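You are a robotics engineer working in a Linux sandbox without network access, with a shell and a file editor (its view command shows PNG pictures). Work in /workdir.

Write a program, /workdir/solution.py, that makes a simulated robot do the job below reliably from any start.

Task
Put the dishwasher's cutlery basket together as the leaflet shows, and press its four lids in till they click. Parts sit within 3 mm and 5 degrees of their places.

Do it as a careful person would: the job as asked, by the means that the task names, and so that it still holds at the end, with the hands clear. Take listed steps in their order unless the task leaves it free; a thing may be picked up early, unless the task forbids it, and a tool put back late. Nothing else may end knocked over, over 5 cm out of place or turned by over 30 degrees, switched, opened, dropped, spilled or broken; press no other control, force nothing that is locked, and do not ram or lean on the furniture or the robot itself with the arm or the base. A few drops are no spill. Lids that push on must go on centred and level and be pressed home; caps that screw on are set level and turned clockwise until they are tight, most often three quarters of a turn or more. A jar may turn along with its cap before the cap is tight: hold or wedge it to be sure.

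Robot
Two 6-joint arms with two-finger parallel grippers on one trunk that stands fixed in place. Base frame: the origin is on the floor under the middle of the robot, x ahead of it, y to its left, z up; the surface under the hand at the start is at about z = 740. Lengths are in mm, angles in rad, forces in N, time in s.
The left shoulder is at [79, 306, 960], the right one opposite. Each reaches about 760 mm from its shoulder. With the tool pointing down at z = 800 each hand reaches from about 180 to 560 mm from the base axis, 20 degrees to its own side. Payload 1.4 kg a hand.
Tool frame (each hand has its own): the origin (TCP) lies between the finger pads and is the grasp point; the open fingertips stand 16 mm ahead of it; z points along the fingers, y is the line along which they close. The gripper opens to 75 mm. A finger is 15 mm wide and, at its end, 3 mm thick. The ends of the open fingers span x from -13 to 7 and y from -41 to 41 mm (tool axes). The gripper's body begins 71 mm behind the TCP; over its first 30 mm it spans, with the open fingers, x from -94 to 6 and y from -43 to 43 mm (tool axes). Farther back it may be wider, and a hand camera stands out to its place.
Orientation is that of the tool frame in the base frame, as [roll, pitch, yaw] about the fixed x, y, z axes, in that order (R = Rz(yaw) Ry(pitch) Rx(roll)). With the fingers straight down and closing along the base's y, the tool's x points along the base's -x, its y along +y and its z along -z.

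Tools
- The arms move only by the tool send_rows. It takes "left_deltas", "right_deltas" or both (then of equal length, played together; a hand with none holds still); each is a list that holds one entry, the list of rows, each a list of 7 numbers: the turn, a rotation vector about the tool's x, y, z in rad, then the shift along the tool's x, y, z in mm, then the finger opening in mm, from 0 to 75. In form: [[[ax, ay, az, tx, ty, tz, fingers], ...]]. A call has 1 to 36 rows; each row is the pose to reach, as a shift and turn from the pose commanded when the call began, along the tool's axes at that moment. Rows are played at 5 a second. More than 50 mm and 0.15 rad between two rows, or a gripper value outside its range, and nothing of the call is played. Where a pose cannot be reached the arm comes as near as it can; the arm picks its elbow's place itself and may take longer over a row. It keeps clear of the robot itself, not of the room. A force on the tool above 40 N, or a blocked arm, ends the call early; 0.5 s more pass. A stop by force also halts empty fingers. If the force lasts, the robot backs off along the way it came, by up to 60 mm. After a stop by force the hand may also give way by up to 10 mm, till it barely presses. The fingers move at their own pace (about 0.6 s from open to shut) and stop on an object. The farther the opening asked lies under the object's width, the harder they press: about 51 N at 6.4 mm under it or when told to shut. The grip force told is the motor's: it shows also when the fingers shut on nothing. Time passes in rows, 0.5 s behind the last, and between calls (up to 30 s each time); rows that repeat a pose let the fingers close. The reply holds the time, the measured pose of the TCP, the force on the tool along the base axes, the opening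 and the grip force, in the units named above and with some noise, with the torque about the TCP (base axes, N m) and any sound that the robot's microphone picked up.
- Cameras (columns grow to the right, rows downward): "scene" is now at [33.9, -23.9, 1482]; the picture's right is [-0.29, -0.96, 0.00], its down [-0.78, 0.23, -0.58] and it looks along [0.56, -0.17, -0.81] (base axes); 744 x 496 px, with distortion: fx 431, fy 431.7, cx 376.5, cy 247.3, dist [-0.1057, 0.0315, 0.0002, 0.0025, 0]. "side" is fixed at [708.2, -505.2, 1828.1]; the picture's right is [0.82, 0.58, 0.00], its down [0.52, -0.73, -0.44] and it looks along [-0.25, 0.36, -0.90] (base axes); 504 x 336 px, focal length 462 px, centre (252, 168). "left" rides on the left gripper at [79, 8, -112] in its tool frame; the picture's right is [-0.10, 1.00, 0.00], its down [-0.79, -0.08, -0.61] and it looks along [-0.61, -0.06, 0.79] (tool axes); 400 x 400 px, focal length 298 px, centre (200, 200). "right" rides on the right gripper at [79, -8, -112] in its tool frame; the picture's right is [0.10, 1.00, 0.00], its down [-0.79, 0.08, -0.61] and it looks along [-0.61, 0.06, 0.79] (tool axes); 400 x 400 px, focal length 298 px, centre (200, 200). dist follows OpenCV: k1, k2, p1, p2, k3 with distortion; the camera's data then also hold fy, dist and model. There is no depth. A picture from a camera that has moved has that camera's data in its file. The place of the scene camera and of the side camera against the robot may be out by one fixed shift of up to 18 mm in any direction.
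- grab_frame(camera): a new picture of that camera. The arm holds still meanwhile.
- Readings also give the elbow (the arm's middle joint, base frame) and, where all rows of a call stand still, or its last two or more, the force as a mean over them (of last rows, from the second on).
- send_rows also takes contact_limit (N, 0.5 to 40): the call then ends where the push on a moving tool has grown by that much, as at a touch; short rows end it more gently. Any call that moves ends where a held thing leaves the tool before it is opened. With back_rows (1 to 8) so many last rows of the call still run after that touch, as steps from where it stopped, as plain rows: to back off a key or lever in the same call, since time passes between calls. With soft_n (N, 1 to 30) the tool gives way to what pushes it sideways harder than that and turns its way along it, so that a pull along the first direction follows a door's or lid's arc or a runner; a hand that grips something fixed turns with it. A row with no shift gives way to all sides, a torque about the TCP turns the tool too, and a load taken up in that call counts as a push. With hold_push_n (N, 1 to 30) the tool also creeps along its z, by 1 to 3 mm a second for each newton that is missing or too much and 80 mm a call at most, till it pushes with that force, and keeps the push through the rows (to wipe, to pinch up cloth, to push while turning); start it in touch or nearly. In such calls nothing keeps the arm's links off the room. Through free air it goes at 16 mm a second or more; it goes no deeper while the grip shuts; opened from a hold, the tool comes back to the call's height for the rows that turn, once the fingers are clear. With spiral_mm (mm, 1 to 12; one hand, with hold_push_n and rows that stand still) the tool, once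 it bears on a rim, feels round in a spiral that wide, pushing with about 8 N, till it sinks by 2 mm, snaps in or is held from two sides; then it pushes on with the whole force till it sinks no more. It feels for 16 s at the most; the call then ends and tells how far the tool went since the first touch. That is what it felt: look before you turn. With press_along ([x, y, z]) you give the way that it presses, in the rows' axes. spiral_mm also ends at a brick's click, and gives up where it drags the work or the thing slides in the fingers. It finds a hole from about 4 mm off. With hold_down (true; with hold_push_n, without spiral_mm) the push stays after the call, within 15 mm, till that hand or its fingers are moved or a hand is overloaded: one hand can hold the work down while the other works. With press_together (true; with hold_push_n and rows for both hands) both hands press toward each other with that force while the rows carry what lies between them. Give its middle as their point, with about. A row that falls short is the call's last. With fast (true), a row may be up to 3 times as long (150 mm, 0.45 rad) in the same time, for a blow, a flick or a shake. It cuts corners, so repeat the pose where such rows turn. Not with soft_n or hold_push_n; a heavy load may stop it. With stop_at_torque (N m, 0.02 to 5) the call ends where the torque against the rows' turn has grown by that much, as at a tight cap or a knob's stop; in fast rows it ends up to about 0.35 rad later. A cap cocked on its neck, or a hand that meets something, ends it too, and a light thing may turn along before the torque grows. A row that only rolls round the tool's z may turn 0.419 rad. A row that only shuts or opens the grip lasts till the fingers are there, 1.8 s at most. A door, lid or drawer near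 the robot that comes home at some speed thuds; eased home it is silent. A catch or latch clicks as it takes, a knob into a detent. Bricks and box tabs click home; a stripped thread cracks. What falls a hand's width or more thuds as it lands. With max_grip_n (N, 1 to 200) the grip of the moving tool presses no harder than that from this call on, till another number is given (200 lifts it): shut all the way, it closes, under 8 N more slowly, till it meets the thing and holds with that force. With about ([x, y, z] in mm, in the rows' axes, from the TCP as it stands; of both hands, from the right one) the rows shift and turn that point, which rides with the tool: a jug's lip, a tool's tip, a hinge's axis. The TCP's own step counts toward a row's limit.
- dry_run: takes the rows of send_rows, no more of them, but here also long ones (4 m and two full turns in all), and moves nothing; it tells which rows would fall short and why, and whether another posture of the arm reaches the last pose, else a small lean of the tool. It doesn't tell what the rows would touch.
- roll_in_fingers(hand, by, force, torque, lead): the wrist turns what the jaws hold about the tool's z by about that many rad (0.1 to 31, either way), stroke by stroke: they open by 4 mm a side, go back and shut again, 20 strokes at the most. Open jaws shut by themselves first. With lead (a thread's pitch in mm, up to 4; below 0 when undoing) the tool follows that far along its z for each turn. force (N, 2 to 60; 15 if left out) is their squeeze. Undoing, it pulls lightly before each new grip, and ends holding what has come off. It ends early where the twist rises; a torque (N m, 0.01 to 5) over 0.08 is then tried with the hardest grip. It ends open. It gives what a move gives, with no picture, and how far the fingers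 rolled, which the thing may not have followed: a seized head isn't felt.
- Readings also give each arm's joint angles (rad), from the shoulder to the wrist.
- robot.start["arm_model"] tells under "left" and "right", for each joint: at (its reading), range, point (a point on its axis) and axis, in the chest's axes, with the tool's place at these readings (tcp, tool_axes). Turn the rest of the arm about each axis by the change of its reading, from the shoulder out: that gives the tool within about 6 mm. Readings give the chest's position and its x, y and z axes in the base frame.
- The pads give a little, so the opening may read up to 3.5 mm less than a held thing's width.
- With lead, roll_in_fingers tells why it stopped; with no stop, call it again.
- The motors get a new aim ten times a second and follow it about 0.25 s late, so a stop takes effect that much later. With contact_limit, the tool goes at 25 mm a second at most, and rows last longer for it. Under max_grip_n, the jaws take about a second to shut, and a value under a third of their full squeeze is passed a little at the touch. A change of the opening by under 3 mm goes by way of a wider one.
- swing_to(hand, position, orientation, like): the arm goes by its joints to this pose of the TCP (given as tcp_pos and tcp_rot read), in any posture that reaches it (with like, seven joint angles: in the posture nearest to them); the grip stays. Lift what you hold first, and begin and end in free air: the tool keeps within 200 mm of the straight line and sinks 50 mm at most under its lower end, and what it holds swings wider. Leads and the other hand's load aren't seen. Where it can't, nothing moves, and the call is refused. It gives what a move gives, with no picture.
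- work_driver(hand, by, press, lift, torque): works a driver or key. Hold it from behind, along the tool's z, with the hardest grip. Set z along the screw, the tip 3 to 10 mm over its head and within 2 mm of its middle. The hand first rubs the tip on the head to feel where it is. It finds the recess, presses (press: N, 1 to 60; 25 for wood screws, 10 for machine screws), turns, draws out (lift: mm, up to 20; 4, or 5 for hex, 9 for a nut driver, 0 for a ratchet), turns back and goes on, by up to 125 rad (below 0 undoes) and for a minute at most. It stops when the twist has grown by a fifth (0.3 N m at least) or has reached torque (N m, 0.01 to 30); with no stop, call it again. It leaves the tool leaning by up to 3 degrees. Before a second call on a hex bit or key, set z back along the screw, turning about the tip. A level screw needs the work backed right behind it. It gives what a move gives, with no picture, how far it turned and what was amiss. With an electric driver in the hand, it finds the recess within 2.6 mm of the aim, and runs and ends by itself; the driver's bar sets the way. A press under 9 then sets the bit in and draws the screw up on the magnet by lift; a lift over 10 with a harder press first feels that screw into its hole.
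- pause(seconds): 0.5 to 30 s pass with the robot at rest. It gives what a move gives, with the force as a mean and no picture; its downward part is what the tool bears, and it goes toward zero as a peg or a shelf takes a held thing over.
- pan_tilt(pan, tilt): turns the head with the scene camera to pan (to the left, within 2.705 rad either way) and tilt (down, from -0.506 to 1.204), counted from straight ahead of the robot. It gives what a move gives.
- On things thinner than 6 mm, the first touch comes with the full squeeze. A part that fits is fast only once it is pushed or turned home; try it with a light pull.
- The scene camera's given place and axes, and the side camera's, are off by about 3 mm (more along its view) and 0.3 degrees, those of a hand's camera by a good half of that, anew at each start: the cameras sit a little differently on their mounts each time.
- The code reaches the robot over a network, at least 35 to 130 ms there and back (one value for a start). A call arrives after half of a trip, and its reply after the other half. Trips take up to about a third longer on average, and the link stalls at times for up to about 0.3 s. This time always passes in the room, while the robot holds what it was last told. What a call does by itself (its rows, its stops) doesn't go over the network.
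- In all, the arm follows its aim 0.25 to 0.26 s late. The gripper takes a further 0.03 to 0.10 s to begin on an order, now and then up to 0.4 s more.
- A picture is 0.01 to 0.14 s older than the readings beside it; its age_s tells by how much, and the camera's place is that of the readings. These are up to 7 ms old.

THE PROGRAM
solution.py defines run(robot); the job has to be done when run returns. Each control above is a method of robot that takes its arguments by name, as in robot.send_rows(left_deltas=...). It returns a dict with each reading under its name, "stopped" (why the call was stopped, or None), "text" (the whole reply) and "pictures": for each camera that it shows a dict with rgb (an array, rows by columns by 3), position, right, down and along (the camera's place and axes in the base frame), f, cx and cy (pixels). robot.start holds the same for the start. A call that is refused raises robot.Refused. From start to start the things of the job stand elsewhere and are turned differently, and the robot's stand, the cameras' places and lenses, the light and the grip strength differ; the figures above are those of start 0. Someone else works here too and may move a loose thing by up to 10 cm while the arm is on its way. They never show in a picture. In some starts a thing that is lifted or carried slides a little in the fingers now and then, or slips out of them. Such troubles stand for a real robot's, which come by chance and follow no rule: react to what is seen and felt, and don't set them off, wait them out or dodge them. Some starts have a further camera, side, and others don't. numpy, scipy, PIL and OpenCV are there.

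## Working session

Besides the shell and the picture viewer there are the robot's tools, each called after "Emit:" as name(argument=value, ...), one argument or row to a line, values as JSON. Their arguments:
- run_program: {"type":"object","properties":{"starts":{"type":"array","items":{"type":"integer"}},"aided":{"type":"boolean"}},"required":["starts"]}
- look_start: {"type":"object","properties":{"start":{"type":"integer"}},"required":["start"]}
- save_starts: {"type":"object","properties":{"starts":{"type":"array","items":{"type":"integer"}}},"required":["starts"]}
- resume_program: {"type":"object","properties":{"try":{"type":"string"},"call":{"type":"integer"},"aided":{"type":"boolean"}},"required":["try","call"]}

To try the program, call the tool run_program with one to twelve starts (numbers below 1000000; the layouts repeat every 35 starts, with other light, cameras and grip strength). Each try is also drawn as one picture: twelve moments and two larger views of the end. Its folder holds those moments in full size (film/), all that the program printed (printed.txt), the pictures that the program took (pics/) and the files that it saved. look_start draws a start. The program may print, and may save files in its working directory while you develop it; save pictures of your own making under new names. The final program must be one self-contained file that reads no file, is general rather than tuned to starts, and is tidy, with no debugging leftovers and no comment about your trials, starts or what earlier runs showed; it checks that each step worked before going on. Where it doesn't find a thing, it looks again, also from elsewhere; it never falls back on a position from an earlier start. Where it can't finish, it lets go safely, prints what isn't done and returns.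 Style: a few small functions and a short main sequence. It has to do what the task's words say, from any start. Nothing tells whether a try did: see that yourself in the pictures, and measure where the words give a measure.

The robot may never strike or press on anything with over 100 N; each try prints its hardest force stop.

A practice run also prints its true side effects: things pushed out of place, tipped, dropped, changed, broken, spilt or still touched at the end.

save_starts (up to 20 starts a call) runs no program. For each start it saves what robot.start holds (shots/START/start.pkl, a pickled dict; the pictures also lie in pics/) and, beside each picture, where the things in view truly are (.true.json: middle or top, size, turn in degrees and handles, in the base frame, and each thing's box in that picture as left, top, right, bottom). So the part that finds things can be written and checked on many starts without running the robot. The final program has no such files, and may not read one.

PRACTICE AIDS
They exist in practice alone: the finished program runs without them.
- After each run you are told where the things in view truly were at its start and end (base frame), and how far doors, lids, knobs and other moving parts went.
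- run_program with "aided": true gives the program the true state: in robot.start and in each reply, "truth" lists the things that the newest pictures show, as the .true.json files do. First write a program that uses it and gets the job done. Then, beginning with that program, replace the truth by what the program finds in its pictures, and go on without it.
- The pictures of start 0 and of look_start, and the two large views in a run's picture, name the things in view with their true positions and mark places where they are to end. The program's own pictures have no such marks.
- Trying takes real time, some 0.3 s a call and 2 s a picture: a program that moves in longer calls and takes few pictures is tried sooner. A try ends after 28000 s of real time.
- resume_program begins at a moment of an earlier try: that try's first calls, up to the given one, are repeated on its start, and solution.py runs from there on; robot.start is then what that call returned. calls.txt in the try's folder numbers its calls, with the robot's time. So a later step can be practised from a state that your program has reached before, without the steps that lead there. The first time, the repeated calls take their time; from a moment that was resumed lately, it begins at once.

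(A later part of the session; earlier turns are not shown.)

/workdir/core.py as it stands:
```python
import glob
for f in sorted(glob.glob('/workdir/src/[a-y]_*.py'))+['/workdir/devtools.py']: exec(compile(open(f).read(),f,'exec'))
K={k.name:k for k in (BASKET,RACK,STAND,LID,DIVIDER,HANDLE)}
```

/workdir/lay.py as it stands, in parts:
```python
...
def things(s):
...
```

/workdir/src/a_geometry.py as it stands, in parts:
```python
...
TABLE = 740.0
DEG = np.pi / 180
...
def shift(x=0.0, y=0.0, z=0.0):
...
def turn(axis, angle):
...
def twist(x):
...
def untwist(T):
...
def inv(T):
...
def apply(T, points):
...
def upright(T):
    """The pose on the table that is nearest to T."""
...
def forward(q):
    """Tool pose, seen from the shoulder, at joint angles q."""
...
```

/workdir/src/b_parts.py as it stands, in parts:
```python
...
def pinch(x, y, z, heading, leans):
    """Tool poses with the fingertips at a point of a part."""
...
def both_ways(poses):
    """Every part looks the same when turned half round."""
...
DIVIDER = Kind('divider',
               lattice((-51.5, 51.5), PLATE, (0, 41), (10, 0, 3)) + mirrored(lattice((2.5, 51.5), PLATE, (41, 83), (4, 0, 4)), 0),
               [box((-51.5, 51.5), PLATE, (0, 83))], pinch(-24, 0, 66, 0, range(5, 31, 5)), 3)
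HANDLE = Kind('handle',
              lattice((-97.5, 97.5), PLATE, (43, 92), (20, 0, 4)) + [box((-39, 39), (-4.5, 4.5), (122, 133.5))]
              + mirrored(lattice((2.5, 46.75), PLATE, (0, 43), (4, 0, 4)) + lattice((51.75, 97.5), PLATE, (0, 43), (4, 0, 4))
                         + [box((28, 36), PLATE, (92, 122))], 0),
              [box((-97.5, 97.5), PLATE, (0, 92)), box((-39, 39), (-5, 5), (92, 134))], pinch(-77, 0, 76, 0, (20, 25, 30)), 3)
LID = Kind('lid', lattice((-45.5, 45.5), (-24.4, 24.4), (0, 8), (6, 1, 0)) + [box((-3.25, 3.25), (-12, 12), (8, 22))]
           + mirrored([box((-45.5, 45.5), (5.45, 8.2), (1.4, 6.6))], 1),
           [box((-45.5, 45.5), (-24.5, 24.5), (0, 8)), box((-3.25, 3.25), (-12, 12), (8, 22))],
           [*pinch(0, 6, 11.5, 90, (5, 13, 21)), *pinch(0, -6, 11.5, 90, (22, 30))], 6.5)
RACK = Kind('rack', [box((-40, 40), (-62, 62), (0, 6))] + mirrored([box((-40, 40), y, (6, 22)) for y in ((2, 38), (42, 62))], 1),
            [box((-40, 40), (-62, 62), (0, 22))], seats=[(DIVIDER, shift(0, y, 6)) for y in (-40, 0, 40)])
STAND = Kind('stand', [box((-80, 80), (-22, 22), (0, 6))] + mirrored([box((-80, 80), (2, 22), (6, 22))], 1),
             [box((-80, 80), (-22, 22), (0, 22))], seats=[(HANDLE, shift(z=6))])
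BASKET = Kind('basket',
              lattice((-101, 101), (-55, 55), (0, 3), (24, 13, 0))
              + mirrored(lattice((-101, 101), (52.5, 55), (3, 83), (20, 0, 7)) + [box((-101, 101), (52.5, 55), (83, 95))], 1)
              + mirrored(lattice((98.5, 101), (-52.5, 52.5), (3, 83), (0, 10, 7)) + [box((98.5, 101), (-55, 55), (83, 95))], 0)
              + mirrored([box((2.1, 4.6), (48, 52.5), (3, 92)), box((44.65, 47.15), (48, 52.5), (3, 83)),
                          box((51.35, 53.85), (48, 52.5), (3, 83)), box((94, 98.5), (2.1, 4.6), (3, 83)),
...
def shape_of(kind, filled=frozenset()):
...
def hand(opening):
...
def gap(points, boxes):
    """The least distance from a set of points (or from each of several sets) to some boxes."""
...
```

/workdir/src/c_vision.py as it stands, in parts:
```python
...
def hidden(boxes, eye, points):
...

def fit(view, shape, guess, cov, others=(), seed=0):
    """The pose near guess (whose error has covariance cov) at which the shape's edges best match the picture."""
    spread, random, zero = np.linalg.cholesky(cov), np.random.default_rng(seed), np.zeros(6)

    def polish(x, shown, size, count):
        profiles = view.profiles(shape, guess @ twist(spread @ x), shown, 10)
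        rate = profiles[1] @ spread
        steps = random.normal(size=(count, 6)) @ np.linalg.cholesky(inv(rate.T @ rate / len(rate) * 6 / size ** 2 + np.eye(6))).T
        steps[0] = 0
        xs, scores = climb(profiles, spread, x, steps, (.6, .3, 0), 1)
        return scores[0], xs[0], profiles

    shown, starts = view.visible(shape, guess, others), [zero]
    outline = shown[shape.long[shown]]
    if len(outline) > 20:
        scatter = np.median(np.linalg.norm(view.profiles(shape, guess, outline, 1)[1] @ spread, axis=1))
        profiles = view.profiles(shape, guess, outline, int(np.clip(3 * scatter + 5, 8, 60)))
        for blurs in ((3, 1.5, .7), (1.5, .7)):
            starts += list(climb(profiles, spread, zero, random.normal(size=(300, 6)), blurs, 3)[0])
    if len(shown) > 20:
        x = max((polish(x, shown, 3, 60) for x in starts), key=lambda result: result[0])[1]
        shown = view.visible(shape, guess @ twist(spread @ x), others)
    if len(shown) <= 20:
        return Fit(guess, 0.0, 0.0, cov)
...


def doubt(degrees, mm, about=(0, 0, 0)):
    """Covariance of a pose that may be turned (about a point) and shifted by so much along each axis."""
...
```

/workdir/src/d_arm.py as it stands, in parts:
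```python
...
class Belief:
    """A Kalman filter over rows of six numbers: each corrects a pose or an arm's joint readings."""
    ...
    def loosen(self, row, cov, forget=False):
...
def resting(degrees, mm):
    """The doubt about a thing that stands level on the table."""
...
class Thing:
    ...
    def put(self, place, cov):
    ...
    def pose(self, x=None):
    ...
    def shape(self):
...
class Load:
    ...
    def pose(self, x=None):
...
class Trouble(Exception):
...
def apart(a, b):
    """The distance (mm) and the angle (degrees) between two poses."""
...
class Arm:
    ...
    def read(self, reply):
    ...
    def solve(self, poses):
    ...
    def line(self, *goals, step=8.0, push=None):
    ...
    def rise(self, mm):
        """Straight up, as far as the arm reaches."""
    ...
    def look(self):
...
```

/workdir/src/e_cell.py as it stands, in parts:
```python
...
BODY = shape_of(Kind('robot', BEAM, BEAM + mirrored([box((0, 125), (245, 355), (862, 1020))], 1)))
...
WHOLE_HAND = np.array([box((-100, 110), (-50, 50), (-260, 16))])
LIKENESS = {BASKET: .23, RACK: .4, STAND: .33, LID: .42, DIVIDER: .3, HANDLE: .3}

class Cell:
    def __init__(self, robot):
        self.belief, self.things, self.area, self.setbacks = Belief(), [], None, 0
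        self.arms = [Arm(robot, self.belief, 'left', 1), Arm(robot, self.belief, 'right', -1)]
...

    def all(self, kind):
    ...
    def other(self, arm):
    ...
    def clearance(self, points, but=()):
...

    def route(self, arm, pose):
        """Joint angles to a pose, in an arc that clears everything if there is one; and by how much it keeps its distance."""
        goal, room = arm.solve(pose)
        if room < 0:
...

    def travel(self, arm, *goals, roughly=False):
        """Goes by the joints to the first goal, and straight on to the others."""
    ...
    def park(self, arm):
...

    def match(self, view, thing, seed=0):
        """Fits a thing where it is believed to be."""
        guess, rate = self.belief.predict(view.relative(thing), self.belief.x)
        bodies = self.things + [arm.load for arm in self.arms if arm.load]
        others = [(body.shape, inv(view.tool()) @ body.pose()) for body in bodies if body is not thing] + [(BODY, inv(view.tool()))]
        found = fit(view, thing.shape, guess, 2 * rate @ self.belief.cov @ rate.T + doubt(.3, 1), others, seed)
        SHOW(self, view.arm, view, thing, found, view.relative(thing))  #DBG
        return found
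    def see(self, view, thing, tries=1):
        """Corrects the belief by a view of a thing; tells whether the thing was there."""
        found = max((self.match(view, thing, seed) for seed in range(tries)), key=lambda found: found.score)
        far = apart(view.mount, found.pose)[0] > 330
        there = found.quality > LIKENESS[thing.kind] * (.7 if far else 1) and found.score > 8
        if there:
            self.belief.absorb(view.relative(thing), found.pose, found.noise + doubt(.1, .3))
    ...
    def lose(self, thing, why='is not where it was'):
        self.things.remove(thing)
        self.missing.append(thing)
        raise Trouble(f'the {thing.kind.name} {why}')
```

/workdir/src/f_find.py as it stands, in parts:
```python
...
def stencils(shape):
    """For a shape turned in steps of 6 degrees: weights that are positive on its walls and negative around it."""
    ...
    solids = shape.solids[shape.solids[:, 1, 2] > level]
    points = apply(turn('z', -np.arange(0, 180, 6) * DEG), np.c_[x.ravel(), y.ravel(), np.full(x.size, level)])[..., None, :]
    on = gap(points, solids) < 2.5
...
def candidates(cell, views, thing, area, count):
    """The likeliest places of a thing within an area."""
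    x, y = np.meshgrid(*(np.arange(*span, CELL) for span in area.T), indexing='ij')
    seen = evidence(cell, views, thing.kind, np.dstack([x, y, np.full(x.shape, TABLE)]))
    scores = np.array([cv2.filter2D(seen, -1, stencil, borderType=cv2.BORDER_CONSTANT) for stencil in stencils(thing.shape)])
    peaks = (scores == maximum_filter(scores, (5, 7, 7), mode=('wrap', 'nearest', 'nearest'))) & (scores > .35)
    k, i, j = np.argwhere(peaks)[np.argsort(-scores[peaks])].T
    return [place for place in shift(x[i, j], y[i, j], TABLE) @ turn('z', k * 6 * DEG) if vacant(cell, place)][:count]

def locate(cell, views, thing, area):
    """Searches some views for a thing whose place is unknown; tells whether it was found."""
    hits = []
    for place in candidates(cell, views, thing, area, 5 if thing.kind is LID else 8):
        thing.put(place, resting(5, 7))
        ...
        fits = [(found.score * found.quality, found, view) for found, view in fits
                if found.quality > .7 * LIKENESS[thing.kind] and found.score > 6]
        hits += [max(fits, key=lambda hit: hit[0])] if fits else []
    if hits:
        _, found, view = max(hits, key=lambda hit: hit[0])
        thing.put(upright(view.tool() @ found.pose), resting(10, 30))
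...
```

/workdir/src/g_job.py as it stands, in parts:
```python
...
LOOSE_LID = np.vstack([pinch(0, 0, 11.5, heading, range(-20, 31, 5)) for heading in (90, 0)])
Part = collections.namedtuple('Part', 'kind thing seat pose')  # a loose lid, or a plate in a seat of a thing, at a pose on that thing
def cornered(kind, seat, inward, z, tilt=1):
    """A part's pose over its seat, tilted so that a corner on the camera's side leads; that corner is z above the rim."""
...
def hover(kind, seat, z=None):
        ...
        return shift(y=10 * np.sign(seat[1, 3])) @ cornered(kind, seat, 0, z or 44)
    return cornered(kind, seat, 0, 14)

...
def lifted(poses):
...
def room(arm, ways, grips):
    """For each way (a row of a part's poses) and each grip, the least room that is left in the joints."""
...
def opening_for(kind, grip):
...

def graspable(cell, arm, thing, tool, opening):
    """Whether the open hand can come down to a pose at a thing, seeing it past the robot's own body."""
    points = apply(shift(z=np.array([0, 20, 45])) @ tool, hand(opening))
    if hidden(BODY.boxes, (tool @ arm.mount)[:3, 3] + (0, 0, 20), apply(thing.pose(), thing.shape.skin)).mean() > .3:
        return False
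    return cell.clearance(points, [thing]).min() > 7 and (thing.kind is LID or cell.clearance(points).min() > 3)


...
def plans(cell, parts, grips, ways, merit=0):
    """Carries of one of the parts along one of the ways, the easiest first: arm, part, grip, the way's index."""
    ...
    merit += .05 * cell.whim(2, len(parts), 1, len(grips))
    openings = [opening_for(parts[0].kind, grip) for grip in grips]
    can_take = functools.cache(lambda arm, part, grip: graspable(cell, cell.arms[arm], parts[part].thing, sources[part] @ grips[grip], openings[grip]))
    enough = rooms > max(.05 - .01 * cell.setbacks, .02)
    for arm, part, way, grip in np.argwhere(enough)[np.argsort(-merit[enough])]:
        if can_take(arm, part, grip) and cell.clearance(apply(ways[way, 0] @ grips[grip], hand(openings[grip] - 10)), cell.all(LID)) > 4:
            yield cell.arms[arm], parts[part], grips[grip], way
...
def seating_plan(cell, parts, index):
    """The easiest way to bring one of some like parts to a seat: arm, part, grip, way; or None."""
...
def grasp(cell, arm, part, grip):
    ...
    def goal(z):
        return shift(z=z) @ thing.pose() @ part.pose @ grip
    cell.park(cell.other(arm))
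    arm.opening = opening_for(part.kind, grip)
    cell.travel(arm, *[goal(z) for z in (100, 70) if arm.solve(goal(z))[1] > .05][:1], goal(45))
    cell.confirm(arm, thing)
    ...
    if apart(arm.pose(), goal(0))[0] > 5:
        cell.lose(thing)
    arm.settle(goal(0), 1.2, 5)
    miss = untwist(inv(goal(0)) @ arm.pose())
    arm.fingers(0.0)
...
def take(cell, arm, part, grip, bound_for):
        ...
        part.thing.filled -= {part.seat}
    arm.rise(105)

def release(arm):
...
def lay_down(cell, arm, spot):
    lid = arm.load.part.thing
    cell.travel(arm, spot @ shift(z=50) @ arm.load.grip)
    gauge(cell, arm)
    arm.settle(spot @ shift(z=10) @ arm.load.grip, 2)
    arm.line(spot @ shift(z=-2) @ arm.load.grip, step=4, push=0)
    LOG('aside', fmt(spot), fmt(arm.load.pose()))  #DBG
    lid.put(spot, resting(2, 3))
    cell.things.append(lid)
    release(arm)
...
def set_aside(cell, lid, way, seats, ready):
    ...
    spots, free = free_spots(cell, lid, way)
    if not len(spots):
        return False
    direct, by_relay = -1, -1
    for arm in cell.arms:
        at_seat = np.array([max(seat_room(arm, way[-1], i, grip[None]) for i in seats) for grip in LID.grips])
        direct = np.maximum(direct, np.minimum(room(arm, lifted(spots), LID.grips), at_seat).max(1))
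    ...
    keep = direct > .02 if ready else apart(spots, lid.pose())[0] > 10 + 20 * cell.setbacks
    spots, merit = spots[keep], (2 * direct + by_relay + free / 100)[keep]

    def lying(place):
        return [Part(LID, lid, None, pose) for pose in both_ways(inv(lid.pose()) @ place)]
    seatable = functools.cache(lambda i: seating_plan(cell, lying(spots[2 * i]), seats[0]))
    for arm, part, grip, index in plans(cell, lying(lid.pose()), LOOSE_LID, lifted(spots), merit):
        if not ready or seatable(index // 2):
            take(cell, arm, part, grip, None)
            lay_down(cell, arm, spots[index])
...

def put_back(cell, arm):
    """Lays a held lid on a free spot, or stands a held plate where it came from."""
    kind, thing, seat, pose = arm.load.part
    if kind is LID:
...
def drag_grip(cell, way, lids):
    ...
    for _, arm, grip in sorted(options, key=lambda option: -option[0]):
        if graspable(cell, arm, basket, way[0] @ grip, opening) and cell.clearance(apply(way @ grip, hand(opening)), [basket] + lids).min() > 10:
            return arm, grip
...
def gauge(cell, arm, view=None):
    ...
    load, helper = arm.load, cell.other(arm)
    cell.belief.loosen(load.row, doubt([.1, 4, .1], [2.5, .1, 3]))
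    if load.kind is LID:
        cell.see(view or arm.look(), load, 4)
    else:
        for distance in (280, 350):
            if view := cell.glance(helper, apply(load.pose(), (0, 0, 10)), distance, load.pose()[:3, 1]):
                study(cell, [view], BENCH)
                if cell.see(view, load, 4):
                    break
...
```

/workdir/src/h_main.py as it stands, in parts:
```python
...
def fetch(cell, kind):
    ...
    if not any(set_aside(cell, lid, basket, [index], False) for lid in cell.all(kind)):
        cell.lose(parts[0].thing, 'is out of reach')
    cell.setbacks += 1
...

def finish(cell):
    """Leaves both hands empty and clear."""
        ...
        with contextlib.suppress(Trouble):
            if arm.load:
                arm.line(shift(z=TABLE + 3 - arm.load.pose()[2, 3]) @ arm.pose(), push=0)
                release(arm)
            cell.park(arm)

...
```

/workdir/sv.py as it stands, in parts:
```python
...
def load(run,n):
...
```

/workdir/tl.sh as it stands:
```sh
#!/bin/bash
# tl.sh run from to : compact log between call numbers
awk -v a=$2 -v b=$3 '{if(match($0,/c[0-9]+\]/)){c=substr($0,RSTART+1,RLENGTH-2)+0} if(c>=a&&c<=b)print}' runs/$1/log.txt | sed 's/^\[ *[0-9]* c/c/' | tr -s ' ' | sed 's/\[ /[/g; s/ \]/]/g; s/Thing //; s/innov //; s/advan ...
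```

```bash
cd /workdir && ./tl.sh 025_start1 18 24 120 | tail -14; echo; ./tl.sh 025_start1 210 217 120| head; echo;  ./tl.sh 025_start20 40 56 120; echo; ./tl.sh 025_start24 228 252 120; echo;./tl.sh 025_start24 385 424 120; echo; ./tl.sh 025_start23 200 214 120
```

```text
c18] see#52 right rack s 14.2 q 0.38 [-0.28 0.07 0.08 -0.77 -0.46 -3.38]
c18] see#55 right stand s 16.3 q 0.7 [0. -0.04 0.63 4.85 1.29 0.26]
c18] see#62 left stand s 2.2 q 0.05 [-0.01 -0.03 -7.49 0.46 -0.1 -0.19]
c18] see#63 right stand s 3.2 q 0.05 [-0.06 -0.02 -7.02 -0.76 -2.37 -0.58]
c18] found stand [434.9 -302.7 740.] [0. -0. 0.6] 16 0.7
c18] see#67 right stand s 16.4 q 0.71 [0. -0. 0. 0. -0. 0.]
c18] drag right [426.1 -88.3 740.] [0. 0. 34.5] -> [430. -85. 740.] [0. 0. 0.] lids 0 ease [0.24]
c18] plan right basket None [391. -177.6 838.] [180. 20. -145.5] room 0.99
c18] travel right [391. -177.6 938.] [180. 20. -145.5] spare 51.8
c20] see#68 right basket s 10.0 q 0.05 [-0. -0.35 -0.02 1.82 -2.27 -0.53]
c20] TROUBLE the basket is not where it was
c21] travel right [260. -400. 1000.] [180. 0. 180.] spare 8.8
c22] travel left [336.4 -2.6 976.7] [-180. 10. 133.3] spare 60.8
c24] travel left [276.9 57.9 976.7] [180. 10. 133.] spare 88.2

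c210] see#195 right basket s 49.4 q 0.48 [-0.08 1. -0.31 -4.4 0.03 -5.06]
c210] see#196 right Load lid s 47.9 q 0.73 [0.53 -0.07 -0.05 0.12 1.12 0.22]
c210] see#198 right Load lid s 47.8 q 0.73 [0.56 -0.03 -0. 0.12 1.15 0.19]
c210] see#199 right Load lid s 48.0 q 0.73 [0.54 -0.04 0. 0.11 1.13 0.2]
c210] gauge [0.03 -0.52 -0.02 -0.88 -0.04 0.1] width 6.0
c215] see#200 right basket s 48.0 q 0.21 [0.83 0.35 0.67 0.43 2.86 1.39]
c215] RETRY
c216] TROUBLE the basket is not where it was
c217] travel right [260. -400. 1000.] [180. 0. 180.] spare 58.3

c41] see#100 left rack s 70.4 q 0.54 [-0.28 0.11 -0.14 -0.11 2.57 0.48]
c44] grasp rack miss [0.06 -0.01 0. -0.23 0.47 0.15] after [0.29 -0.07 0.01 -0.32 -0.43 -0.11] width 2.1
c45] travel left [394.9 -107.5 930.5] [-180. 36.1 165.4] spare 0.0
c47] see#101 left basket s 9.3 q 0.05 [-0.21 0.47 0.52 -0.39 -1.3 -0.4]
c47] TROUBLE the basket is not where it was
c48] travel left [260. 400. 1000.] [180. 0. 180.] spare 38.7
c49] travel right [336.6 -127.2 976.3] [-180. 10. -149.2] spare 56.6
c51] travel right [273.5 -180.9 976.3] [180. 10. -152.5] spare 20.9
c53] see#106 right lid s 14.0 q 0.64 [-0.11 0.01 -0.08 0.48 -1.11 -0.74]
c53] see#127 right stand s 16.9 q 0.49 [0. 0.05 -0.02 0.05 0.49 -0.69]
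c53] see#130 right basket s 25.0 q 0.23 [0.09 -0.21 3.91 2.27 -8.77 0.27]
c53] found basket [493.4 -96.7 740.] [0. -0. 75.9] 25 0.23
c53] see#135 right basket s 24.5 q 0.22 [0.07 -0.04 0.02 0.03 0.08 -0.19]
c53] travel left [454.2 -86.9 930.5] [180. 36.1 165.9] spare 0.0
c55] see#136 left basket s 71.7 q 0.36 [-0.24 0.34 -0.15 -3.27 -2.68 1.69]
c55] travel right [435.2 -234.6 953.6] [-180. 45. -109.6] spare -0.5

c229] see#269 left basket s 39.1 q 0.28 [0.01 0.29 0.06 0.12 0.18 -1.73]
c229] see#272 left stand s 0.3 q 0.13 [-0.02 0.02 -0.06 -1.08 -0.57 0.08]
c229] see#275 left Load handle s 16.7 q 0.14 [0.08 6.8 -0.61 -10.67 -0.14 -4.89]
c229] travel left [266.6 51.8 965.8] [180. 45. 154.7] spare 24.8
c231] see#279 left basket s 36.5 q 0.29 [0.01 -0.09 -0.05 0.82 0.66 -0.43]
c231] see#282 left stand s 0.2 q 0.07 [-0.03 0.01 0.01 0.04 -0.15 0.15]
c231] see#285 left Load handle s 16.1 q 0.18 [-0.02 6.94 -0.16 -11.59 0.59 -13.96]
c231] see#286 left Load handle s 16.0 q 0.18 [0.05 6.91 -0.19 -11.58 0.64 -14.05]
c231] see#287 left Load handle s 15.9 q 0.18 [0.05 6.87 -0.19 -11.56 0.62 -14.06]
c231] see#288 left Load handle s 16.2 q 0.18 [0.04 6.96 -0.17 -11.62 0.61 -13.98]
c231] travel left [260. 400. 1000.] [180. 0. 180.] spare 14.2
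c232] gauge [0. 0. 0. 0. 0. 0.] width 1.6
c236] see#289 right basket s 30.6 q 0.21 [0.08 -0.02 0.05 -0.32 0.01 -0.32]
c240] p 0 short 18.2 err [-1.4 -1.05 -0.2 2.45 -5.46 16.14] z 112.9
c241] p 0.7 short 18.0 err [-1.64 -1.16 0.09 4.17 -4.99 15.67] z 112.6
c242] p 1.4 short 17.9 err [-1.71 -1.16 -0.04 3.98 -5.74 15.6] z 112.5
c242] RETRY
c243] travel right [419.9 -106. 941.2] [179.9 23.5 -104.5] spare 0.0
c245] see#290 right basket s 29.1 q 0.2 [0.12 -0.09 0.16 -0.02 -0.54 1.04]
c245] travel left [340.9 53.5 943.5] [180. 45. 139.7] spare 25.5
c247] see#291 left basket s 39.8 q 0.29 [-0.21 0.3 -0.22 0.06 -0.59 0.2]
c247] see#294 left stand s 0.2 q 0.1 [-0.01 0. -0.04 -0.43 -0.34 0.06]
c247] see#297 left Load handle s 16.4 q 0.14 [0.21 8.17 -0.57 -12.7 0.28 -5.95]
c247] see#298 left Load handle s 23.8 q 0.2 [0.35 8.09 -0.33 -13.5 0.77 -13.85]
c247] see#299 left Load handle s 23.9 q 0.2 [0.39 8.06 -0.34 -13.49 0.78 -13.91]
c247] travel left [265.8 52.9 969.1] [-180. 45. 154.8] spare 25.0
c249] see#301 left basket s 36.0 q 0.29 [0.07 0.01 -0.26 0.05 1. 0.1]
c249] see#304 left stand s 0.7 q 0.26 [-0.05 0.03 -0.02 -0.42 -0.63 0.24]
c249] see#307 left Load handle s 36.4 q 0.42 [-0.24 8.25 -0.27 -15.2 -0.35 -23.81]
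c249] see#308 left Load handle s 14.9 q 0.17 [-0.12 8.39 -0.16 -14.13 -0.05 -15.21]
c249] see#309 left Load handle s 36.6 q 0.42 [-0.31 8.21 -0.26 -15.16 -0.47 -23.79]
c249] see#310 left Load handle s 36.5 q 0.42 [-0.26 8.27 -0.28 -15.19 -0.43 -23.81]
c249] travel left [260. 400. 1000.] [180. 0. 180.] spare 14.3
c250] gauge [-0. 8.35 0.01 5.07 0.02 10.83] width 1.6

c385] see#372 left basket s 41.3 q 0.39 [0.46 -0.08 -0.3 -1.74 0.73 0.24]
c385] see#373 left Load lid s 55.5 q 0.81 [1.31 -0.13 0.08 -0.03 0.96 -0.75]
c385] gauge [0.03 -1.25 -0.08 -0.05 0.03 0.77] width 6.2
c390] see#377 left basket s 98.9 q 0.52 [0.27 -0.27 0.19 -0.29 0.83 1.28]
c394] p 0 short 2.0 err [0.27 -0.05 0.01 -0.14 1.45 1.67] z 99.2
c395] p 0.7 short -3.2 err [-0.67 0.13 -0.29 0.57 -3.37 -3.14] z 93.8
c396] p 0 short 3.1 err [0.26 -0.14 -0.04 0.56 1.19 2.91] z 93.8
c397] p 0.7 short 6.1 err [0.65 -0.42 -0.02 1.85 1.21 5.46] z 96.4
c398] p 1.4 short 4.6 err [0.48 -0.42 0.09 1.17 0.98 4.07] z 95.0
c398] RETRY
c399] travel left [414.9 175.2 816.8] [179.9 19.7 89.9] spare 0.0
c401] see#378 left Load lid s 54.3 q 0.79 [0.38 -0.07 0.1 0.09 -0.02 -0.01]
c401] see#379 left Load lid s 54.4 q 0.79 [0.39 -0.07 0.1 0.09 -0.02 -0.01]
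c401] see#380 left Load lid s 54.3 q 0.79 [0.38 -0.07 0.1 0.09 -0.02 -0.01]
c401] see#381 left Load lid s 54.4 q 0.79 [0.39 -0.07 0.1 0.09 -0.02 -0.01]
c401] gauge [0.06 -1.61 -0.13 0.13 0.01 0.71] width 6.2
c403] aside [414.9 175.4 740.] [0. 0. 180.] [415.8 174.7 739.3] [-0. -0.1 -180.]
c406] see#382 left lid s 65.4 q 0.94 [0.12 -0.02 0.2 -1.29 0.7 -0.22]
c406] plan left lid None [416. 179.1 767.] [180. -15. -89.8] room 0.39
c406] travel left [416. 179.1 867.] [180. -15. -89.8] spare -0.3
c409] see#385 left lid s 40.4 q 0.79 [-0.06 0.04 -0.2 2.51 4.24 0.88]
c413] see#388 left lid s 45.4 q 0.81 [-0.48 0.04 -0.31 0.53 1.54 0.3]
c416] grasp lid miss [-0.11 -0. -0.06 -0.73 -0.05 -0.53] after [-0.1 -0.06 -0.06 -0.6 -0.05 -0.6] width 6.2
c417] travel left [419.2 207.9 817.3] [-180. -15. -150.] spare 15.0
c419] see#391 left Load lid s 53.7 q 0.86 [1.59 -0.04 0.24 -0.17 0.37 0.03]
c419] gauge [0.02 -1.32 -0.15 0.31 0.07 -0.06] width 6.2
c422] aside [414.9 205.4 740.] [0. 0. -60.] [415.6 204.8 742.] [0.4 -0.2 -60.1]

c201] see#226 right basket s 53.0 q 0.47 [-0.33 0.95 -0.11 3.17 -1.64 -2.69]
c201] see#227 right Load lid s 51.4 q 0.76 [1. -0.06 0.02 0.16 0.11 0.78]
c201] see#228 right Load lid s 53.2 q 0.78 [0.66 -0.21 -0.01 0.13 0.09 0.64]
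c201] see#229 right Load lid s 53.1 q 0.78 [0.69 -0.17 -0.01 0.12 0.12 0.63]
c201] gauge [0.08 -0.65 -0.08 -0.04 -0.03 -0.63] width 6.0
c206] see#231 right basket s 55.9 q 0.26 [-0.38 0.42 -0.11 0.58 1.21 1.56]
c210] p 0 short -1.6 err [-0.04 -0.17 -0.03 0.48 -0.23 -1.75] z 95.1
c211] p 0 short 4.4 err [0.36 0.72 -0.07 -2.04 1.79 3.65] z 94.0
c212] p 0.7 short 3.2 err [0.25 0.63 -0.05 -1.79 0.39 2.59] z 92.9
c213] p 1.4 short 2.9 err [0.24 0.52 -0.09 -1.84 0.99 2.43] z 92.7
c213] RETRY
c214] travel right [490.3 -121.9 911.6] [-176.2 28.4 121.5] spare 0.0
```

```bash
cd /workdir && cat > t25.py <<'E'
# plate gauge under large slides
from sv import *
import glob,re,multiprocessing as mp,sys
def items():
    out=[]
    for f in sorted(glob.glob('runs/02[45]_*/log.txt')):
        run=f.split('/')[1];last=None
        for m in re.finditer(r'c(\d+)\] +see#(\d+) \w+ Load (divider|handle) s ([\d.-]+) q ([\d.-]+)',open(f).read()):
            if m[1]!=last and float(m[5])>.3: out.append((run,int(m[2]),m[3],float(m[4]),float(m[5])));last=m[1]
    return out
def job(a):
    run,n,kind,s,q=a
    d,v,sh,oth=load(run,n)
    rng=np.random.default_rng(n)
    at=np.array((-77,0,92) if kind=='handle' else (-24,0,82))
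    slide=shift(*at)@shift(rng.normal()*4,0,-rng.uniform(0,24))@turn('y',rng.uniform(-4,16)*DEG)@shift(*-at)
    g=d['pose']@inv(slide)@twist(rng.normal(size=6)*([.5*DEG]*3+[1.5]*3))
    res=[]
    for deg,mm,tries,jump in ((4,(2.5,.3,3),4,0),(7,(5,.3,9),4,0),(7,(5,.3,9),8,0),(6,(4,.3,8),8,1),(6,(4,.3,8),8,2)):
        cov=2*(doubt([.4,deg,.4],mm,at)+doubt(.5,1.5))+doubt(.3,1)
        t=time.time();fs=[]
        for seed in range(tries):
            off=np.zeros(6)
            if jump and seed: off=np.linalg.cholesky(cov)@np.random.default_rng(seed).normal(size=6)*(.7 if jump==1 else 1)
            fs.append(fit(v,sh,g@twist(off),cov,oth,seed))
        f=max(fs,key=lambda f:f.score)
        res.append((apart(f.pose,d['pose'])[0],f.quality,time.time()-t))
    return kind,q,res
if __name__=='__main__':
    it=items();print(len(it), np.percentile([a[4] for a in it],[0,5,25,50]))
    it=[a for a in it if a[2]=='handle']+[a for a in it if a[2]!='handle'][::3]
    with mp.Pool(2) as p: R=p.map(job,it)
    for kind in('handle','divider'):
        A=np.array([r[2] for r in R if r[0]==kind])
        print(kind,len(A),'ok',(A[:,:,0]<2.5).sum(0),'false accepted',((A[:,:,0]>=2.5)&(A[:,:,1]>.3)).sum(0),'t',A[:,:,2].mean(0), 'false q max',np.where(A[:,:,0]>=2.5,A[:,:,1],0).max(0))
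E
OMP_NUM_THREADS=1 OPENBLAS_NUM_THREADS=1 python3 t25.py
```

```text
88 [0.42 0.5  0.58 0.65]
handle 21 ok [ 6 17 17 20 20] false accepted [1 0 0 1 1] t [0.47 0.58 1.17 1.09 1.08] false q max [0.32 0.23 0.23 0.43 0.44]
divider 23 ok [ 5 15 15 18 18] false accepted [7 2 2 0 1] t [0.2  0.25 0.52 0.48 0.46] false q max [0.41 0.37 0.37 0.26 0.37]
```

```bash
cd /workdir && python3 - <<'E'
s=open('t25.py').read()
s=s.replace("((4,(2.5,.3,3),4,0),(7,(5,.3,9),4,0),(7,(5,.3,9),8,0),(6,(4,.3,8),8,1),(6,(4,.3,8),8,2))","((6,(4,.3,8),4,0),(6,(4,.3,8),8,0),(6,(4,.3,8),8,1),(6,(4,.3,8),12,1),(7,(5,.3,9),12,1))")
s=s.replace("            fs.append(fit(v,sh,g@twist(off),cov,oth,seed))","            b=max(fs,key=lambda f:f.score).pose if fs else g\n            fs.append(fit(v,sh,b@twist(off),cov,oth,seed))")
open('t25.py','w').write(s)
E
OMP_NUM_THREADS=1 OPENBLAS_NUM_THREADS=1 python3 t25.py
```

```text
88 [0.42 0.5  0.58 0.65]
handle 21 ok [18 18 21 21 21] false accepted [0 0 0 0 0] t [0.53 1.05 1.13 1.66 1.76] false q max [0.04 0.05 0.   0.   0.  ]
divider 23 ok [17 18 20 22 22] false accepted [3 2 1 1 0] t [0.24 0.48 0.49 0.77 0.79] false q max [0.36 0.36 0.33 0.34 0.15]
```

```bash
cd /workdir && python3 - <<'E'
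import glob,re
for f in sorted(glob.glob('runs/02[345]_*/log.txt')):
    t=open(f).read();kind=None;out=[]
    for l in t.split('\n'):
        m=re.search(r'plan (\w+) (\w+)',l)
        if m: kind=m[2];arm=m[1]
        m=re.search(r'gauge \[(.*)\] width (.*)',l)
        if m and kind!='lid':
            v=list(map(float,m[1].split()))
            out.append(f"{kind[0]}({v[1]:.1f},{v[3]:.1f},{v[5]:.1f})")
    print(f.split('/')[1][2:],' '.join(out))
E
```

```text
3_start0 d(0.7,0.0,0.6) d(0.1,0.4,0.5) d(0.1,0.9,0.9) h(0.2,0.7,-0.1)
3_start1 d(0.0,-0.9,-0.2) d(-0.1,0.0,-0.1) d(0.3,0.6,-0.6) h(0.3,-0.7,1.0)
3_start2 d(0.7,0.2,0.1) d(0.3,-0.3,-0.3) d(0.0,0.1,0.3) h(-0.8,1.0,-1.7)
3_start3 d(0.4,-0.1,1.2) d(-0.0,-0.4,0.3) d(-0.0,-0.6,-0.2) h(-0.4,-5.7,2.0)
3_start4 d(0.1,1.2,0.2) d(-0.7,0.2,0.1) d(-0.2,1.5,0.3) h(0.0,1.6,-2.2)
3_start5 d(-0.1,-0.6,0.6) d(-0.1,-0.8,0.4) d(-0.1,0.1,-0.0) h(0.2,-0.1,0.4)
3_start6 d(0.5,-0.3,0.2) d(-0.1,-0.1,0.5) d(-0.0,-0.1,0.6) h(0.2,0.2,1.2)
3_start7 d(0.5,-0.8,2.0) d(0.1,-0.7,-0.3) d(3.7,-0.4,1.0) h(0.2,-0.3,0.9)
4_start10 d(0.6,0.1,1.2) d(-0.4,-1.7,-0.8) d(0.3,0.9,0.6) h(0.5,-0.7,0.6)
4_start11 d(0.2,-0.1,2.3) d(0.3,0.7,1.2) d(0.3,0.4,1.1) h(0.5,-0.4,0.4)
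4_start12 d(0.7,-0.3,-0.1) d(0.2,-0.9,-0.2) d(0.3,-0.5,0.3) h(0.4,-0.2,2.1)
4_start13 d(-0.0,0.1,1.4) d(0.1,0.1,0.4) d(0.2,0.2,-0.2) h(0.2,0.3,-0.2)
4_start14 d(0.6,-0.7,1.8) d(-0.5,-3.6,2.5) d(-0.4,0.6,-0.3) h(0.5,-0.1,0.8)
4_start15 d(0.1,-0.2,1.2) d(0.3,-0.7,0.5) d(0.1,-1.1,0.7) h(0.7,-0.1,1.7)
4_start16 d(0.4,0.0,0.3) d(-0.3,0.5,0.3) d(-0.1,0.4,0.0) h(0.8,-0.4,0.7)
4_start17 d(0.7,0.1,0.3) d(0.4,-0.7,-0.3) d(0.3,-0.4,-0.0) h(0.8,-0.4,2.6)
4_start8 d(0.1,-0.2,1.8) d(-0.2,0.6,0.6) d(-0.1,0.1,0.2) h(4.3,-0.8,0.6)
4_start9 d(0.7,-0.9,1.1) d(0.7,-1.1,0.3) d(-0.1,-0.4,0.4) d(0.2,-0.1,0.2) h(0.4,-0.0,1.2)
5_start1 d(-0.0,-0.4,0.2) d(0.0,0.2,0.1) d(3.4,0.8,1.5) h(5.0,-0.2,2.8)
5_start18 d(0.3,-0.2,0.6) d(0.2,0.4,0.2) d(0.4,-0.4,0.3) h(0.1,0.8,1.2)
5_start19 d(0.3,-2.5,-0.5) d(-0.0,0.2,-0.3) d(-0.3,0.2,0.2) h(0.2,-0.7,2.2)
5_start20 d(-0.0,-0.2,0.8) d(0.1,-0.2,0.4) d(0.0,-0.7,-0.1) h(0.1,-0.3,1.5)
5_start21 d(0.3,-0.1,0.7) d(0.2,0.1,0.2) d(0.2,-0.4,-0.2) h(0.2,0.0,1.5)
5_start22 d(1.0,-0.7,0.8) d(0.1,-0.5,-0.3) d(0.3,-0.1,-1.1) h(0.3,0.0,2.1)
5_start23 d(0.7,-0.8,1.9) d(0.3,-0.8,1.4) d(0.3,-0.7,0.8) h(0.4,-0.3,0.4)
5_start24 d(2.1,0.9,3.0) d(2.2,0.5,1.2) d(-0.3,0.3,0.4) h(0.0,0.0,0.0) h(8.3,5.1,10.8)
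5_start25 d(0.1,0.1,1.2) d(-0.4,-1.2,-0.2) d(0.4,-0.2,-0.2) h(0.4,0.3,-0.5)
5_start26 d(-0.0,-0.8,-0.6) d(-0.0,0.3,-0.3) d(-0.0,0.3,0.3) h(-0.2,-0.2,0.8)
5_start27 d(0.3,-1.7,1.8) d(0.8,0.7,0.2) d(0.3,-0.1,1.3) h(-0.0,-0.0,-0.0) h(-0.0,-0.0,-0.0) h(0.0,0.0,0.0) h(0.0,0.0,0.0) h(-0.0,-0.0,-0.0)
5_start33 d(0.6,0.2,-0.3) d(0.2,-0.4,-0.7) d(0.4,-0.0,-0.3) h(0.5,-1.0,0.5)
```

```bash
cd /workdir && python3 - <<'E'
import re
def sub(f,a,b,n=1):
    s=open('src/'+f).read(); assert s.count(a)>=1,(f,a); assert n!=1 or s.count(a)==1,(f,a,s.count(a)); open('src/'+f,'w').write(s.replace(a,b))
sub('b_parts.py',"pinch(-24, 0, 66, 0, range(5, 31, 5))","pinch(-18, 0, 56, 0, range(5, 31, 5))")
sub('b_parts.py',"pinch(-77, 0, 76, 0, (20, 25, 30))","pinch(-75, 0, 66, 0, (20, 25, 30))")
# cell
sub('e_cell.py',"LIKENESS = {BASKET: .23, RACK: .4, STAND: .33, LID: .42, DIVIDER: .3, HANDLE: .3}",
 "LIKENESS = {BASKET: (.17, .16), RACK: (.4, .28), STAND: (.33, .23), LID: (.42, .3), DIVIDER: (.3, .25), HANDLE: (.3, .25)}  # near, far")
sub('e_cell.py',"self.belief, self.things, self.area, self.setbacks = Belief(), [], None, 0","self.belief, self.things, self.area, self.setbacks, self.failed = Belief(), [], None, 0, []")
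sub('e_cell.py','''    def route(self''','''    def leeway(self, arm, tools, opening, but=()):
        """The hand's least clearance at some poses. The robot judges its own body by the readings, and keeps a margin from it."""
        as_read = arm.shoulder @ forward(arm.solve(tools)[0])
        return min(self.clearance(apply(tools, hand(opening)), but).min(), gap(apply(as_read, hand(opening)), BODY.solids).min() - 8)

    def route(self''')
sub('e_cell.py','''    def match(self, view, thing, seed=0):
        """Fits a thing where it is believed to be."""
''','''    def match(self, view, thing, tries=1):
        """Fits a thing where it is believed to be; each further try sets out from near the best fit so far."""
''')
sub('e_cell.py','''        found = fit(view, thing.shape, guess, 2 * rate @ self.belief.cov @ rate.T + doubt(.3, 1), others, seed)
''','''        cov, random = 2 * rate @ self.belief.cov @ rate.T + doubt(.3, 1), np.random.default_rng(0)
        found = fit(view, thing.shape, guess, cov, others, random)
        for jump in random.multivariate_normal(np.zeros(6), cov / 2, tries - 1):
            found = max(found, fit(view, thing.shape, found.pose @ twist(jump), cov, others, random), key=lambda each: each.score)
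''')
sub('e_cell.py','''        found = max((self.match(view, thing, seed) for seed in range(tries)), key=lambda found: found.score)
        far = apart(view.mount, found.pose)[0] > 330
        there = found.quality > LIKENESS[thing.kind] * (.7 if far else 1) and found.score > 8
''','''        found = self.match(view, thing, tries)
        there = found.quality > LIKENESS[thing.kind][int(apart(view.mount, found.pose)[0] > 330)] and found.score > 8
''')
sub('e_cell.py','''        self.things.remove(thing)
        self.missing.append(thing)
''','''        if thing.filled or thing.kind in (BASKET, LID):
            self.things.remove(thing)
            self.missing.append(thing)
''')
sub('c_vision.py',"def fit(view, shape, guess, cov, others=(), seed=0):","def fit(view, shape, guess, cov, others, random):")
sub('c_vision.py',"spread, random, zero = np.linalg.cholesky(cov), np.random.default_rng(seed), np.zeros(6)","spread, zero = np.linalg.cholesky(cov), np.zeros(6)")
# find
sub('f_find.py',"-np.arange(0, 180, 6) * DEG","-np.arange(0, 360, 6) * DEG")
sub('f_find.py','''    """The likeliest places of a thing within an area."""
''','''    """The likeliest places of a thing within an area, the same way round as it last stood."""
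    turns = (round(untwist(upright(thing.pose()))[2] / DEG / 6) + np.arange(-15, 15)) % 60
''')
sub('f_find.py',"for stencil in stencils(thing.shape)])","for stencil in stencils(thing.shape)[turns]])")
sub('f_find.py',"turn('z', k * 6 * DEG)","turn('z', turns[k] * 6 * DEG)")
sub('f_find.py',"    hits = []\n","    hits, last = [], thing.pose()\n")
sub('f_find.py',"if found.quality > .7 * LIKENESS[thing.kind] and found.score > 6]","if found.quality > LIKENESS[thing.kind][1] and found.score > 6]")
sub('f_find.py',"    if hits:\n","    thing.put(last, resting(10, 30))\n    if hits:\n")
# job
sub('g_job.py',"    return cornered(kind, seat, 0, 14)","    return cornered(kind, seat, 0, z or 40)")
sub('g_job.py','''def graspable(cell, arm, thing, tool, opening):
    """Whether the open hand can come down to a pose at a thing, seeing it past the robot's own body."""
    points = apply(shift(z=np.array([0, 20, 45])) @ tool, hand(opening))
    if hidden(BODY.boxes, (tool @ arm.mount)[:3, 3] + (0, 0, 20), apply(thing.pose(), thing.shape.skin)).mean() > .3:
        return False
    return cell.clearance(points, [thing]).min() > 7 and (thing.kind is LID or cell.clearance(points).min() > 3)
''','''def graspable(cell, arm, part, grip):
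    """Whether the open hand can come down on a part, seeing it past the robot's own body, in a way that has not failed before."""
    place, opening = part.thing.pose() @ part.pose, opening_for(part.kind, grip)
    tools = shift(z=np.array([0, 20, 45])) @ place @ grip
    if any(mm < 6 and degrees < 3 for mm, degrees in (apart(tools[0], tool) for tool in cell.failed)):
        return False
    if hidden(BODY.boxes, (tools[1] @ arm.mount)[:3, 3], apply(place, shape_of(part.kind).skin)).mean() > .3:
        return False
    return cell.leeway(arm, tools, opening, [part.thing]) > 7 and (part.kind is LID or cell.leeway(arm, tools, opening) > 3)


def lying(lid, place):
    """A lid as it would lie at some place."""
    return Part(LID, lid, None, inv(lid.pose()) @ place)
''')
sub('g_job.py','''    openings = [opening_for(parts[0].kind, grip) for grip in grips]
    can_take = functools.cache(lambda arm, part, grip: graspable(cell, cell.arms[arm], parts[part].thing, sources[part] @ grips[grip], openings[grip]))
''','''    can_take = functools.cache(lambda arm, part, grip: graspable(cell, cell.arms[arm], parts[part], grips[grip]))
''')
sub('g_job.py',"if can_take(arm, part, grip) and cell.clearance(apply(ways[way, 0] @ grips[grip], hand(openings[grip] - 10)), cell.all(LID)) > 4:",
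 "if can_take(arm, part, grip) and cell.leeway(cell.arms[arm], ways[way, 0] @ grips[grip], 14.0, cell.all(LID)) > 4:")
sub('g_job.py','''    cell.park(cell.other(arm))
    arm.opening = opening_for(part.kind, grip)
''','''    cell.failed.append(goal(0))
    cell.park(cell.other(arm))
    arm.opening = opening_for(part.kind, grip)
''')
sub('g_job.py','''        cell.lose(thing)
    return grip @ twist''','''        cell.lose(thing)
    cell.failed.pop()
    return grip @ twist''')
sub('g_job.py','''    lid = arm.load.part.thing
    cell.travel(arm, spot @ shift(z=50) @ arm.load.grip)
''','''    lid = arm.load.part.thing
    cell.failed.append(spot @ arm.load.grip)
    cell.travel(arm, spot @ shift(z=50) @ arm.load.grip)
''')
sub('g_job.py','''    lid.put(spot, resting(2, 3))
''','''    if arm.load.pose()[2, 3] > TABLE + 5:
        raise Trouble('the lid does not come down on the table')
    cell.failed.pop()
    lid.put(spot, resting(2, 3))
''')
sub('g_job.py','''    def lying(place):
        return [Part(LID, lid, None, pose) for pose in both_ways(inv(lid.pose()) @ place)]
    seatable = functools.cache(lambda i: seating_plan(cell, lying(spots[2 * i]), seats[0]))
    for arm, part, grip, index in plans(cell, lying(lid.pose()), LOOSE_LID, lifted(spots), merit):
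        if not ready or seatable(index // 2):
''','''    seatable = functools.cache(lambda i: seating_plan(cell, [lying(lid, spot) for spot in spots[2 * i:2 * i + 2]], seats[0]))
    for arm, part, grip, index in plans(cell, [lying(lid, way) for way in both_ways(lid.pose())], LOOSE_LID, lifted(spots), merit):
        if (not ready or seatable(index // 2)) and graspable(cell, arm, lying(lid, spots[index]), grip):
''')
sub('g_job.py','''(2 * direct + by_relay + free / 100)[keep]

''','''(2 * direct + by_relay + free / 100)[keep]
''')
sub('g_job.py','''        if not len(spots):
            raise Trouble('there is no free spot for a lid')
        return lay_down(cell, arm, spots[np.argmax(np.minimum(room(arm, lifted(spots), arm.load.grip[None])[:, 0], .2) + free / 400)])
    cell.travel(arm, thing.pose() @ pose @ shift(z=95) @ arm.load.grip)
''','''        rooms = np.minimum(room(arm, lifted(spots), arm.load.grip[None])[:, 0], .2)
        for index in np.argsort(-rooms - free / 400):
            if rooms[index] > .02 and graspable(cell, arm, lying(thing, spots[index]), arm.load.grip):
                return lay_down(cell, arm, spots[index])
        raise Trouble('there is no free spot for a lid')
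    cell.travel(arm, thing.pose() @ pose @ shift(z=110) @ arm.load.grip)
''')
sub('g_job.py',"if graspable(cell, arm, basket, way[0] @ grip, opening) and cell.clearance(apply(way @ grip, hand(opening)), [basket] + lids).min() > 10:",
 "if graspable(cell, arm, Part(BASKET, basket, None, np.eye(4)), grip) and cell.leeway(arm, way @ grip, opening, [basket] + lids) > 10:")
sub('g_job.py','''    cell.belief.loosen(load.row, doubt([.1, 4, .1], [2.5, .1, 3]))
    if load.kind is LID:
        cell.see(view or arm.look(), load, 4)
    else:
''','''    if load.kind is LID:
        cell.belief.loosen(load.row, doubt([.1, 4, .1], [2.5, .1, 3]))
        cell.see(view or arm.look(), load, 4)
    else:
        cell.belief.loosen(load.row, doubt([.1, 7, .1], [5, .1, 9]))
''')
sub('g_job.py',"if cell.see(view, load, 4):","if cell.see(view, load, 12):")
sub('g_job.py',"    arm.rise(105)","    arm.rise(120)")
sub('h_main.py','''        cell.lose(parts[0].thing, 'is out of reach')''','''        cell.failed.clear()
        cell.lose(parts[0].thing, 'is out of reach')''')
sub('h_main.py','''    else:
        put_back(cell, arm)
''','''    else:
        arm.load.tries, cell.setbacks = 0, cell.setbacks + 1
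        put_back(cell, arm)
''')
sub('h_main.py','''            if arm.load:
                arm.line(shift(z=TABLE + 3 - arm.load.pose()[2, 3]) @ arm.pose(), push=0)
                release(arm)
''','''            if arm.load:
                set_down(arm)
''')
sub('h_main.py','''def finish(cell):''','''def set_down(arm):
    """Lets a held part sink till it rests on something, and lets go."""
    above = np.inf
    while (height := arm.load.pose()[2, 3] - TABLE) < above - 4 and height > 2:
        above = height
        arm.rise(-min(height, 12))
    release(arm)


def finish(cell):''')
E
cat fake.py; cat fk.sh
```

```text
import os
os.environ['OPENBLAS_NUM_THREADS']='1'
from core import *
import core,sys,json,re
from lay import things
class Fake:
    class Refused(Exception): pass
    def __init__(s,n):
        s.start=pickle.load(open(f'/workdir/shots/{n}/start.pkl','rb'));s.r=dict(s.start);s.rows=0;s.w=3
    def send_rows(s,**k):
        for key,v in k.items():
            h=key.split('_')[0];row=v[0][-1];s.rows+=len(v[0])
            T=shift(*s.r[h+'_tcp_pos']);T[:3,:3]=Rotation.from_euler('xyz',s.r[h+'_tcp_rot']).as_matrix()
            T=T@twist(row[:6]);s.r[h+'_tcp_pos']=T[:3,3];s.r[h+'_tcp_rot']=Rotation.from_matrix(T[:3,:3]).as_euler('xyz');s.r[h+'_grip_width']=max(row[6],s.w)
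        s.r['stopped']=None;s.r["text"]="heard: click";return dict(s.r)
lines=[]
def _log(*a):
    lines.append(" ".join(map(str,a)))
    pass
core.LOG=_log;core.print=lambda *a:lines.append('P '+' '.join(map(str,a)))
core.Cell.see=lambda *a:True
core.study=lambda *a:None
core.Arm.look=lambda s:1
_g=core.grasp
def g(cell,arm,part,grip):
    arm.robot.w=width_at(part.kind,grip);return _g(cell,arm,part,grip)
def _survey(cell): cell.things+=cell.missing;cell.missing=[]
core.survey=_survey
_fetch=core.fetch
def move(cell,t,rng):
    old=t.pose()
    for _ in range(50):
        a=rng.uniform(0,6.28);T=shift(*rng.uniform(40,100)*np.array([np.cos(a),np.sin(a)]))@old@turn('z',rng.normal()*.2)
        if inside(cell.area+[[-5,-30],[15,30]],t.kind,T) and min(min(spacing(t.kind,T,o.kind,[o.pose()]),spacing(o.kind,o.pose(),t.kind,[T])) for o in cell.things if o is not t)>15: t.put(T,resting(1,1));lines.append('P moved '+t.kind.name+str(len(cell.basket.filled)));break
def f(cell,kind):
    rng=cell.rng
    if cell.seed:
        b=cell.basket;b.put(b.pose()@shift(*rng.normal(size=2)*3)@turn('z',rng.normal()*.025),resting(1,1))
        for a in cell.arms: cell.belief.x[a.rows[1]]+=rng.normal(size=6)*.006
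    if cell.seed>1 and len(cell.basket.filled)==cell.when:
        cell.when=-1
        c=cell.all(LID) if kind is LID and rng.random()<.8 else [cell.basket] if rng.random()<.6 else cell.all(RACK if kind is DIVIDER else STAND)
        move(cell,c[rng.integers(len(c))],rng)
    _fetch(cell,kind)
core.fetch=f
core.grasp=g
_Cell=Cell
def setup(n,seed=0):
    robot=Fake(n);cell=_Cell(robot)
    for a in cell.arms: a.follow=(lambda a:lambda path,push=None:a.send(np.clip(path,LOW+.03,HIGH-.03)))(a)
    lay=things(n);tr=lambda n:[true_pose(t) for t in lay if n in t['name']]
    rng=np.random.default_rng(seed*100+n);off=shift(*rng.normal(size=2)*8*(seed>0))
    for t,T in zip(cell.missing,tr('cutlery basket')+[shift(z=-6)@sorted(tr('basket divider'),key=lambda T:T[1,3])[1],shift(z=-6)@tr('basket handle')[0]]+tr('basket lid')): t.put(off@T,resting(1,1))
    if seed:
        for a in cell.arms: cell.belief.x[a.rows[1]]=rng.normal(size=6)*.03
    cell.things,cell.missing=cell.missing,[]
    pts=np.vstack([footprint(t.kind,t.pose()) for t in cell.things])[:,:2];cell.area=np.array([pts.min(0),pts.max(0)])
    cell.rng,cell.seed,cell.when=rng,seed,rng.integers(8)
    return robot,cell
if __name__=='__main__':
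  seed=int(sys.argv[1])
  for n in (list(map(int,sys.argv[2:])) or range(35)):
    lines.clear();robot,cell=setup(n,seed);t=time.time();core.Cell=lambda r:cell
    try: core.run(robot)
    except Exception as e: print(n,traceback.format_exc()[-600:]);break
    sp=[float(l.split()[-1]) for l in lines if l.startswith('travel')]
    P=[l[2:] for l in lines if l.startswith('P ')];P=sorted(set(P),key=P.index)
    if len(sys.argv)<4 or any('not put' in p or 'troub' in p for p in P) or sum(l.startswith('drag ') for l in lines)>2 or min(sp)<-10: print(n,[p for p in P if 'together' not in p] or 'ok',f'{time.time()-t:.0f}s',[l.split()[1][0]+' %s,%s,%s>%s,%s,%s n%s e%s'%tuple(re.findall(r'-?[0-9]+[.]?[0-9]*',l)[i].rstrip('.') for i in (0,1,5,6,7,11,12,13)) for l in lines if l.startswith('drag ')],'aside',sum(l.startswith('aside') for l in lines),'rooms',min([float(l.split()[-1]) for l in lines if l.startswith('plan')] or [0]),'spare',min(sp or [0]),flush=True)
    open(f'/tmp/fake{n}.log','w').write('\n'.join(lines))
(python3 fake.py $1 $(seq 0 17) > /tmp/f1 2>&1 & python3 fake.py $1 $(seq 18 34) > /tmp/f2 2>&1; wait; cat /tmp/f1 /tmp/f2 | tr -s ' ' | cut -c1-200)
```

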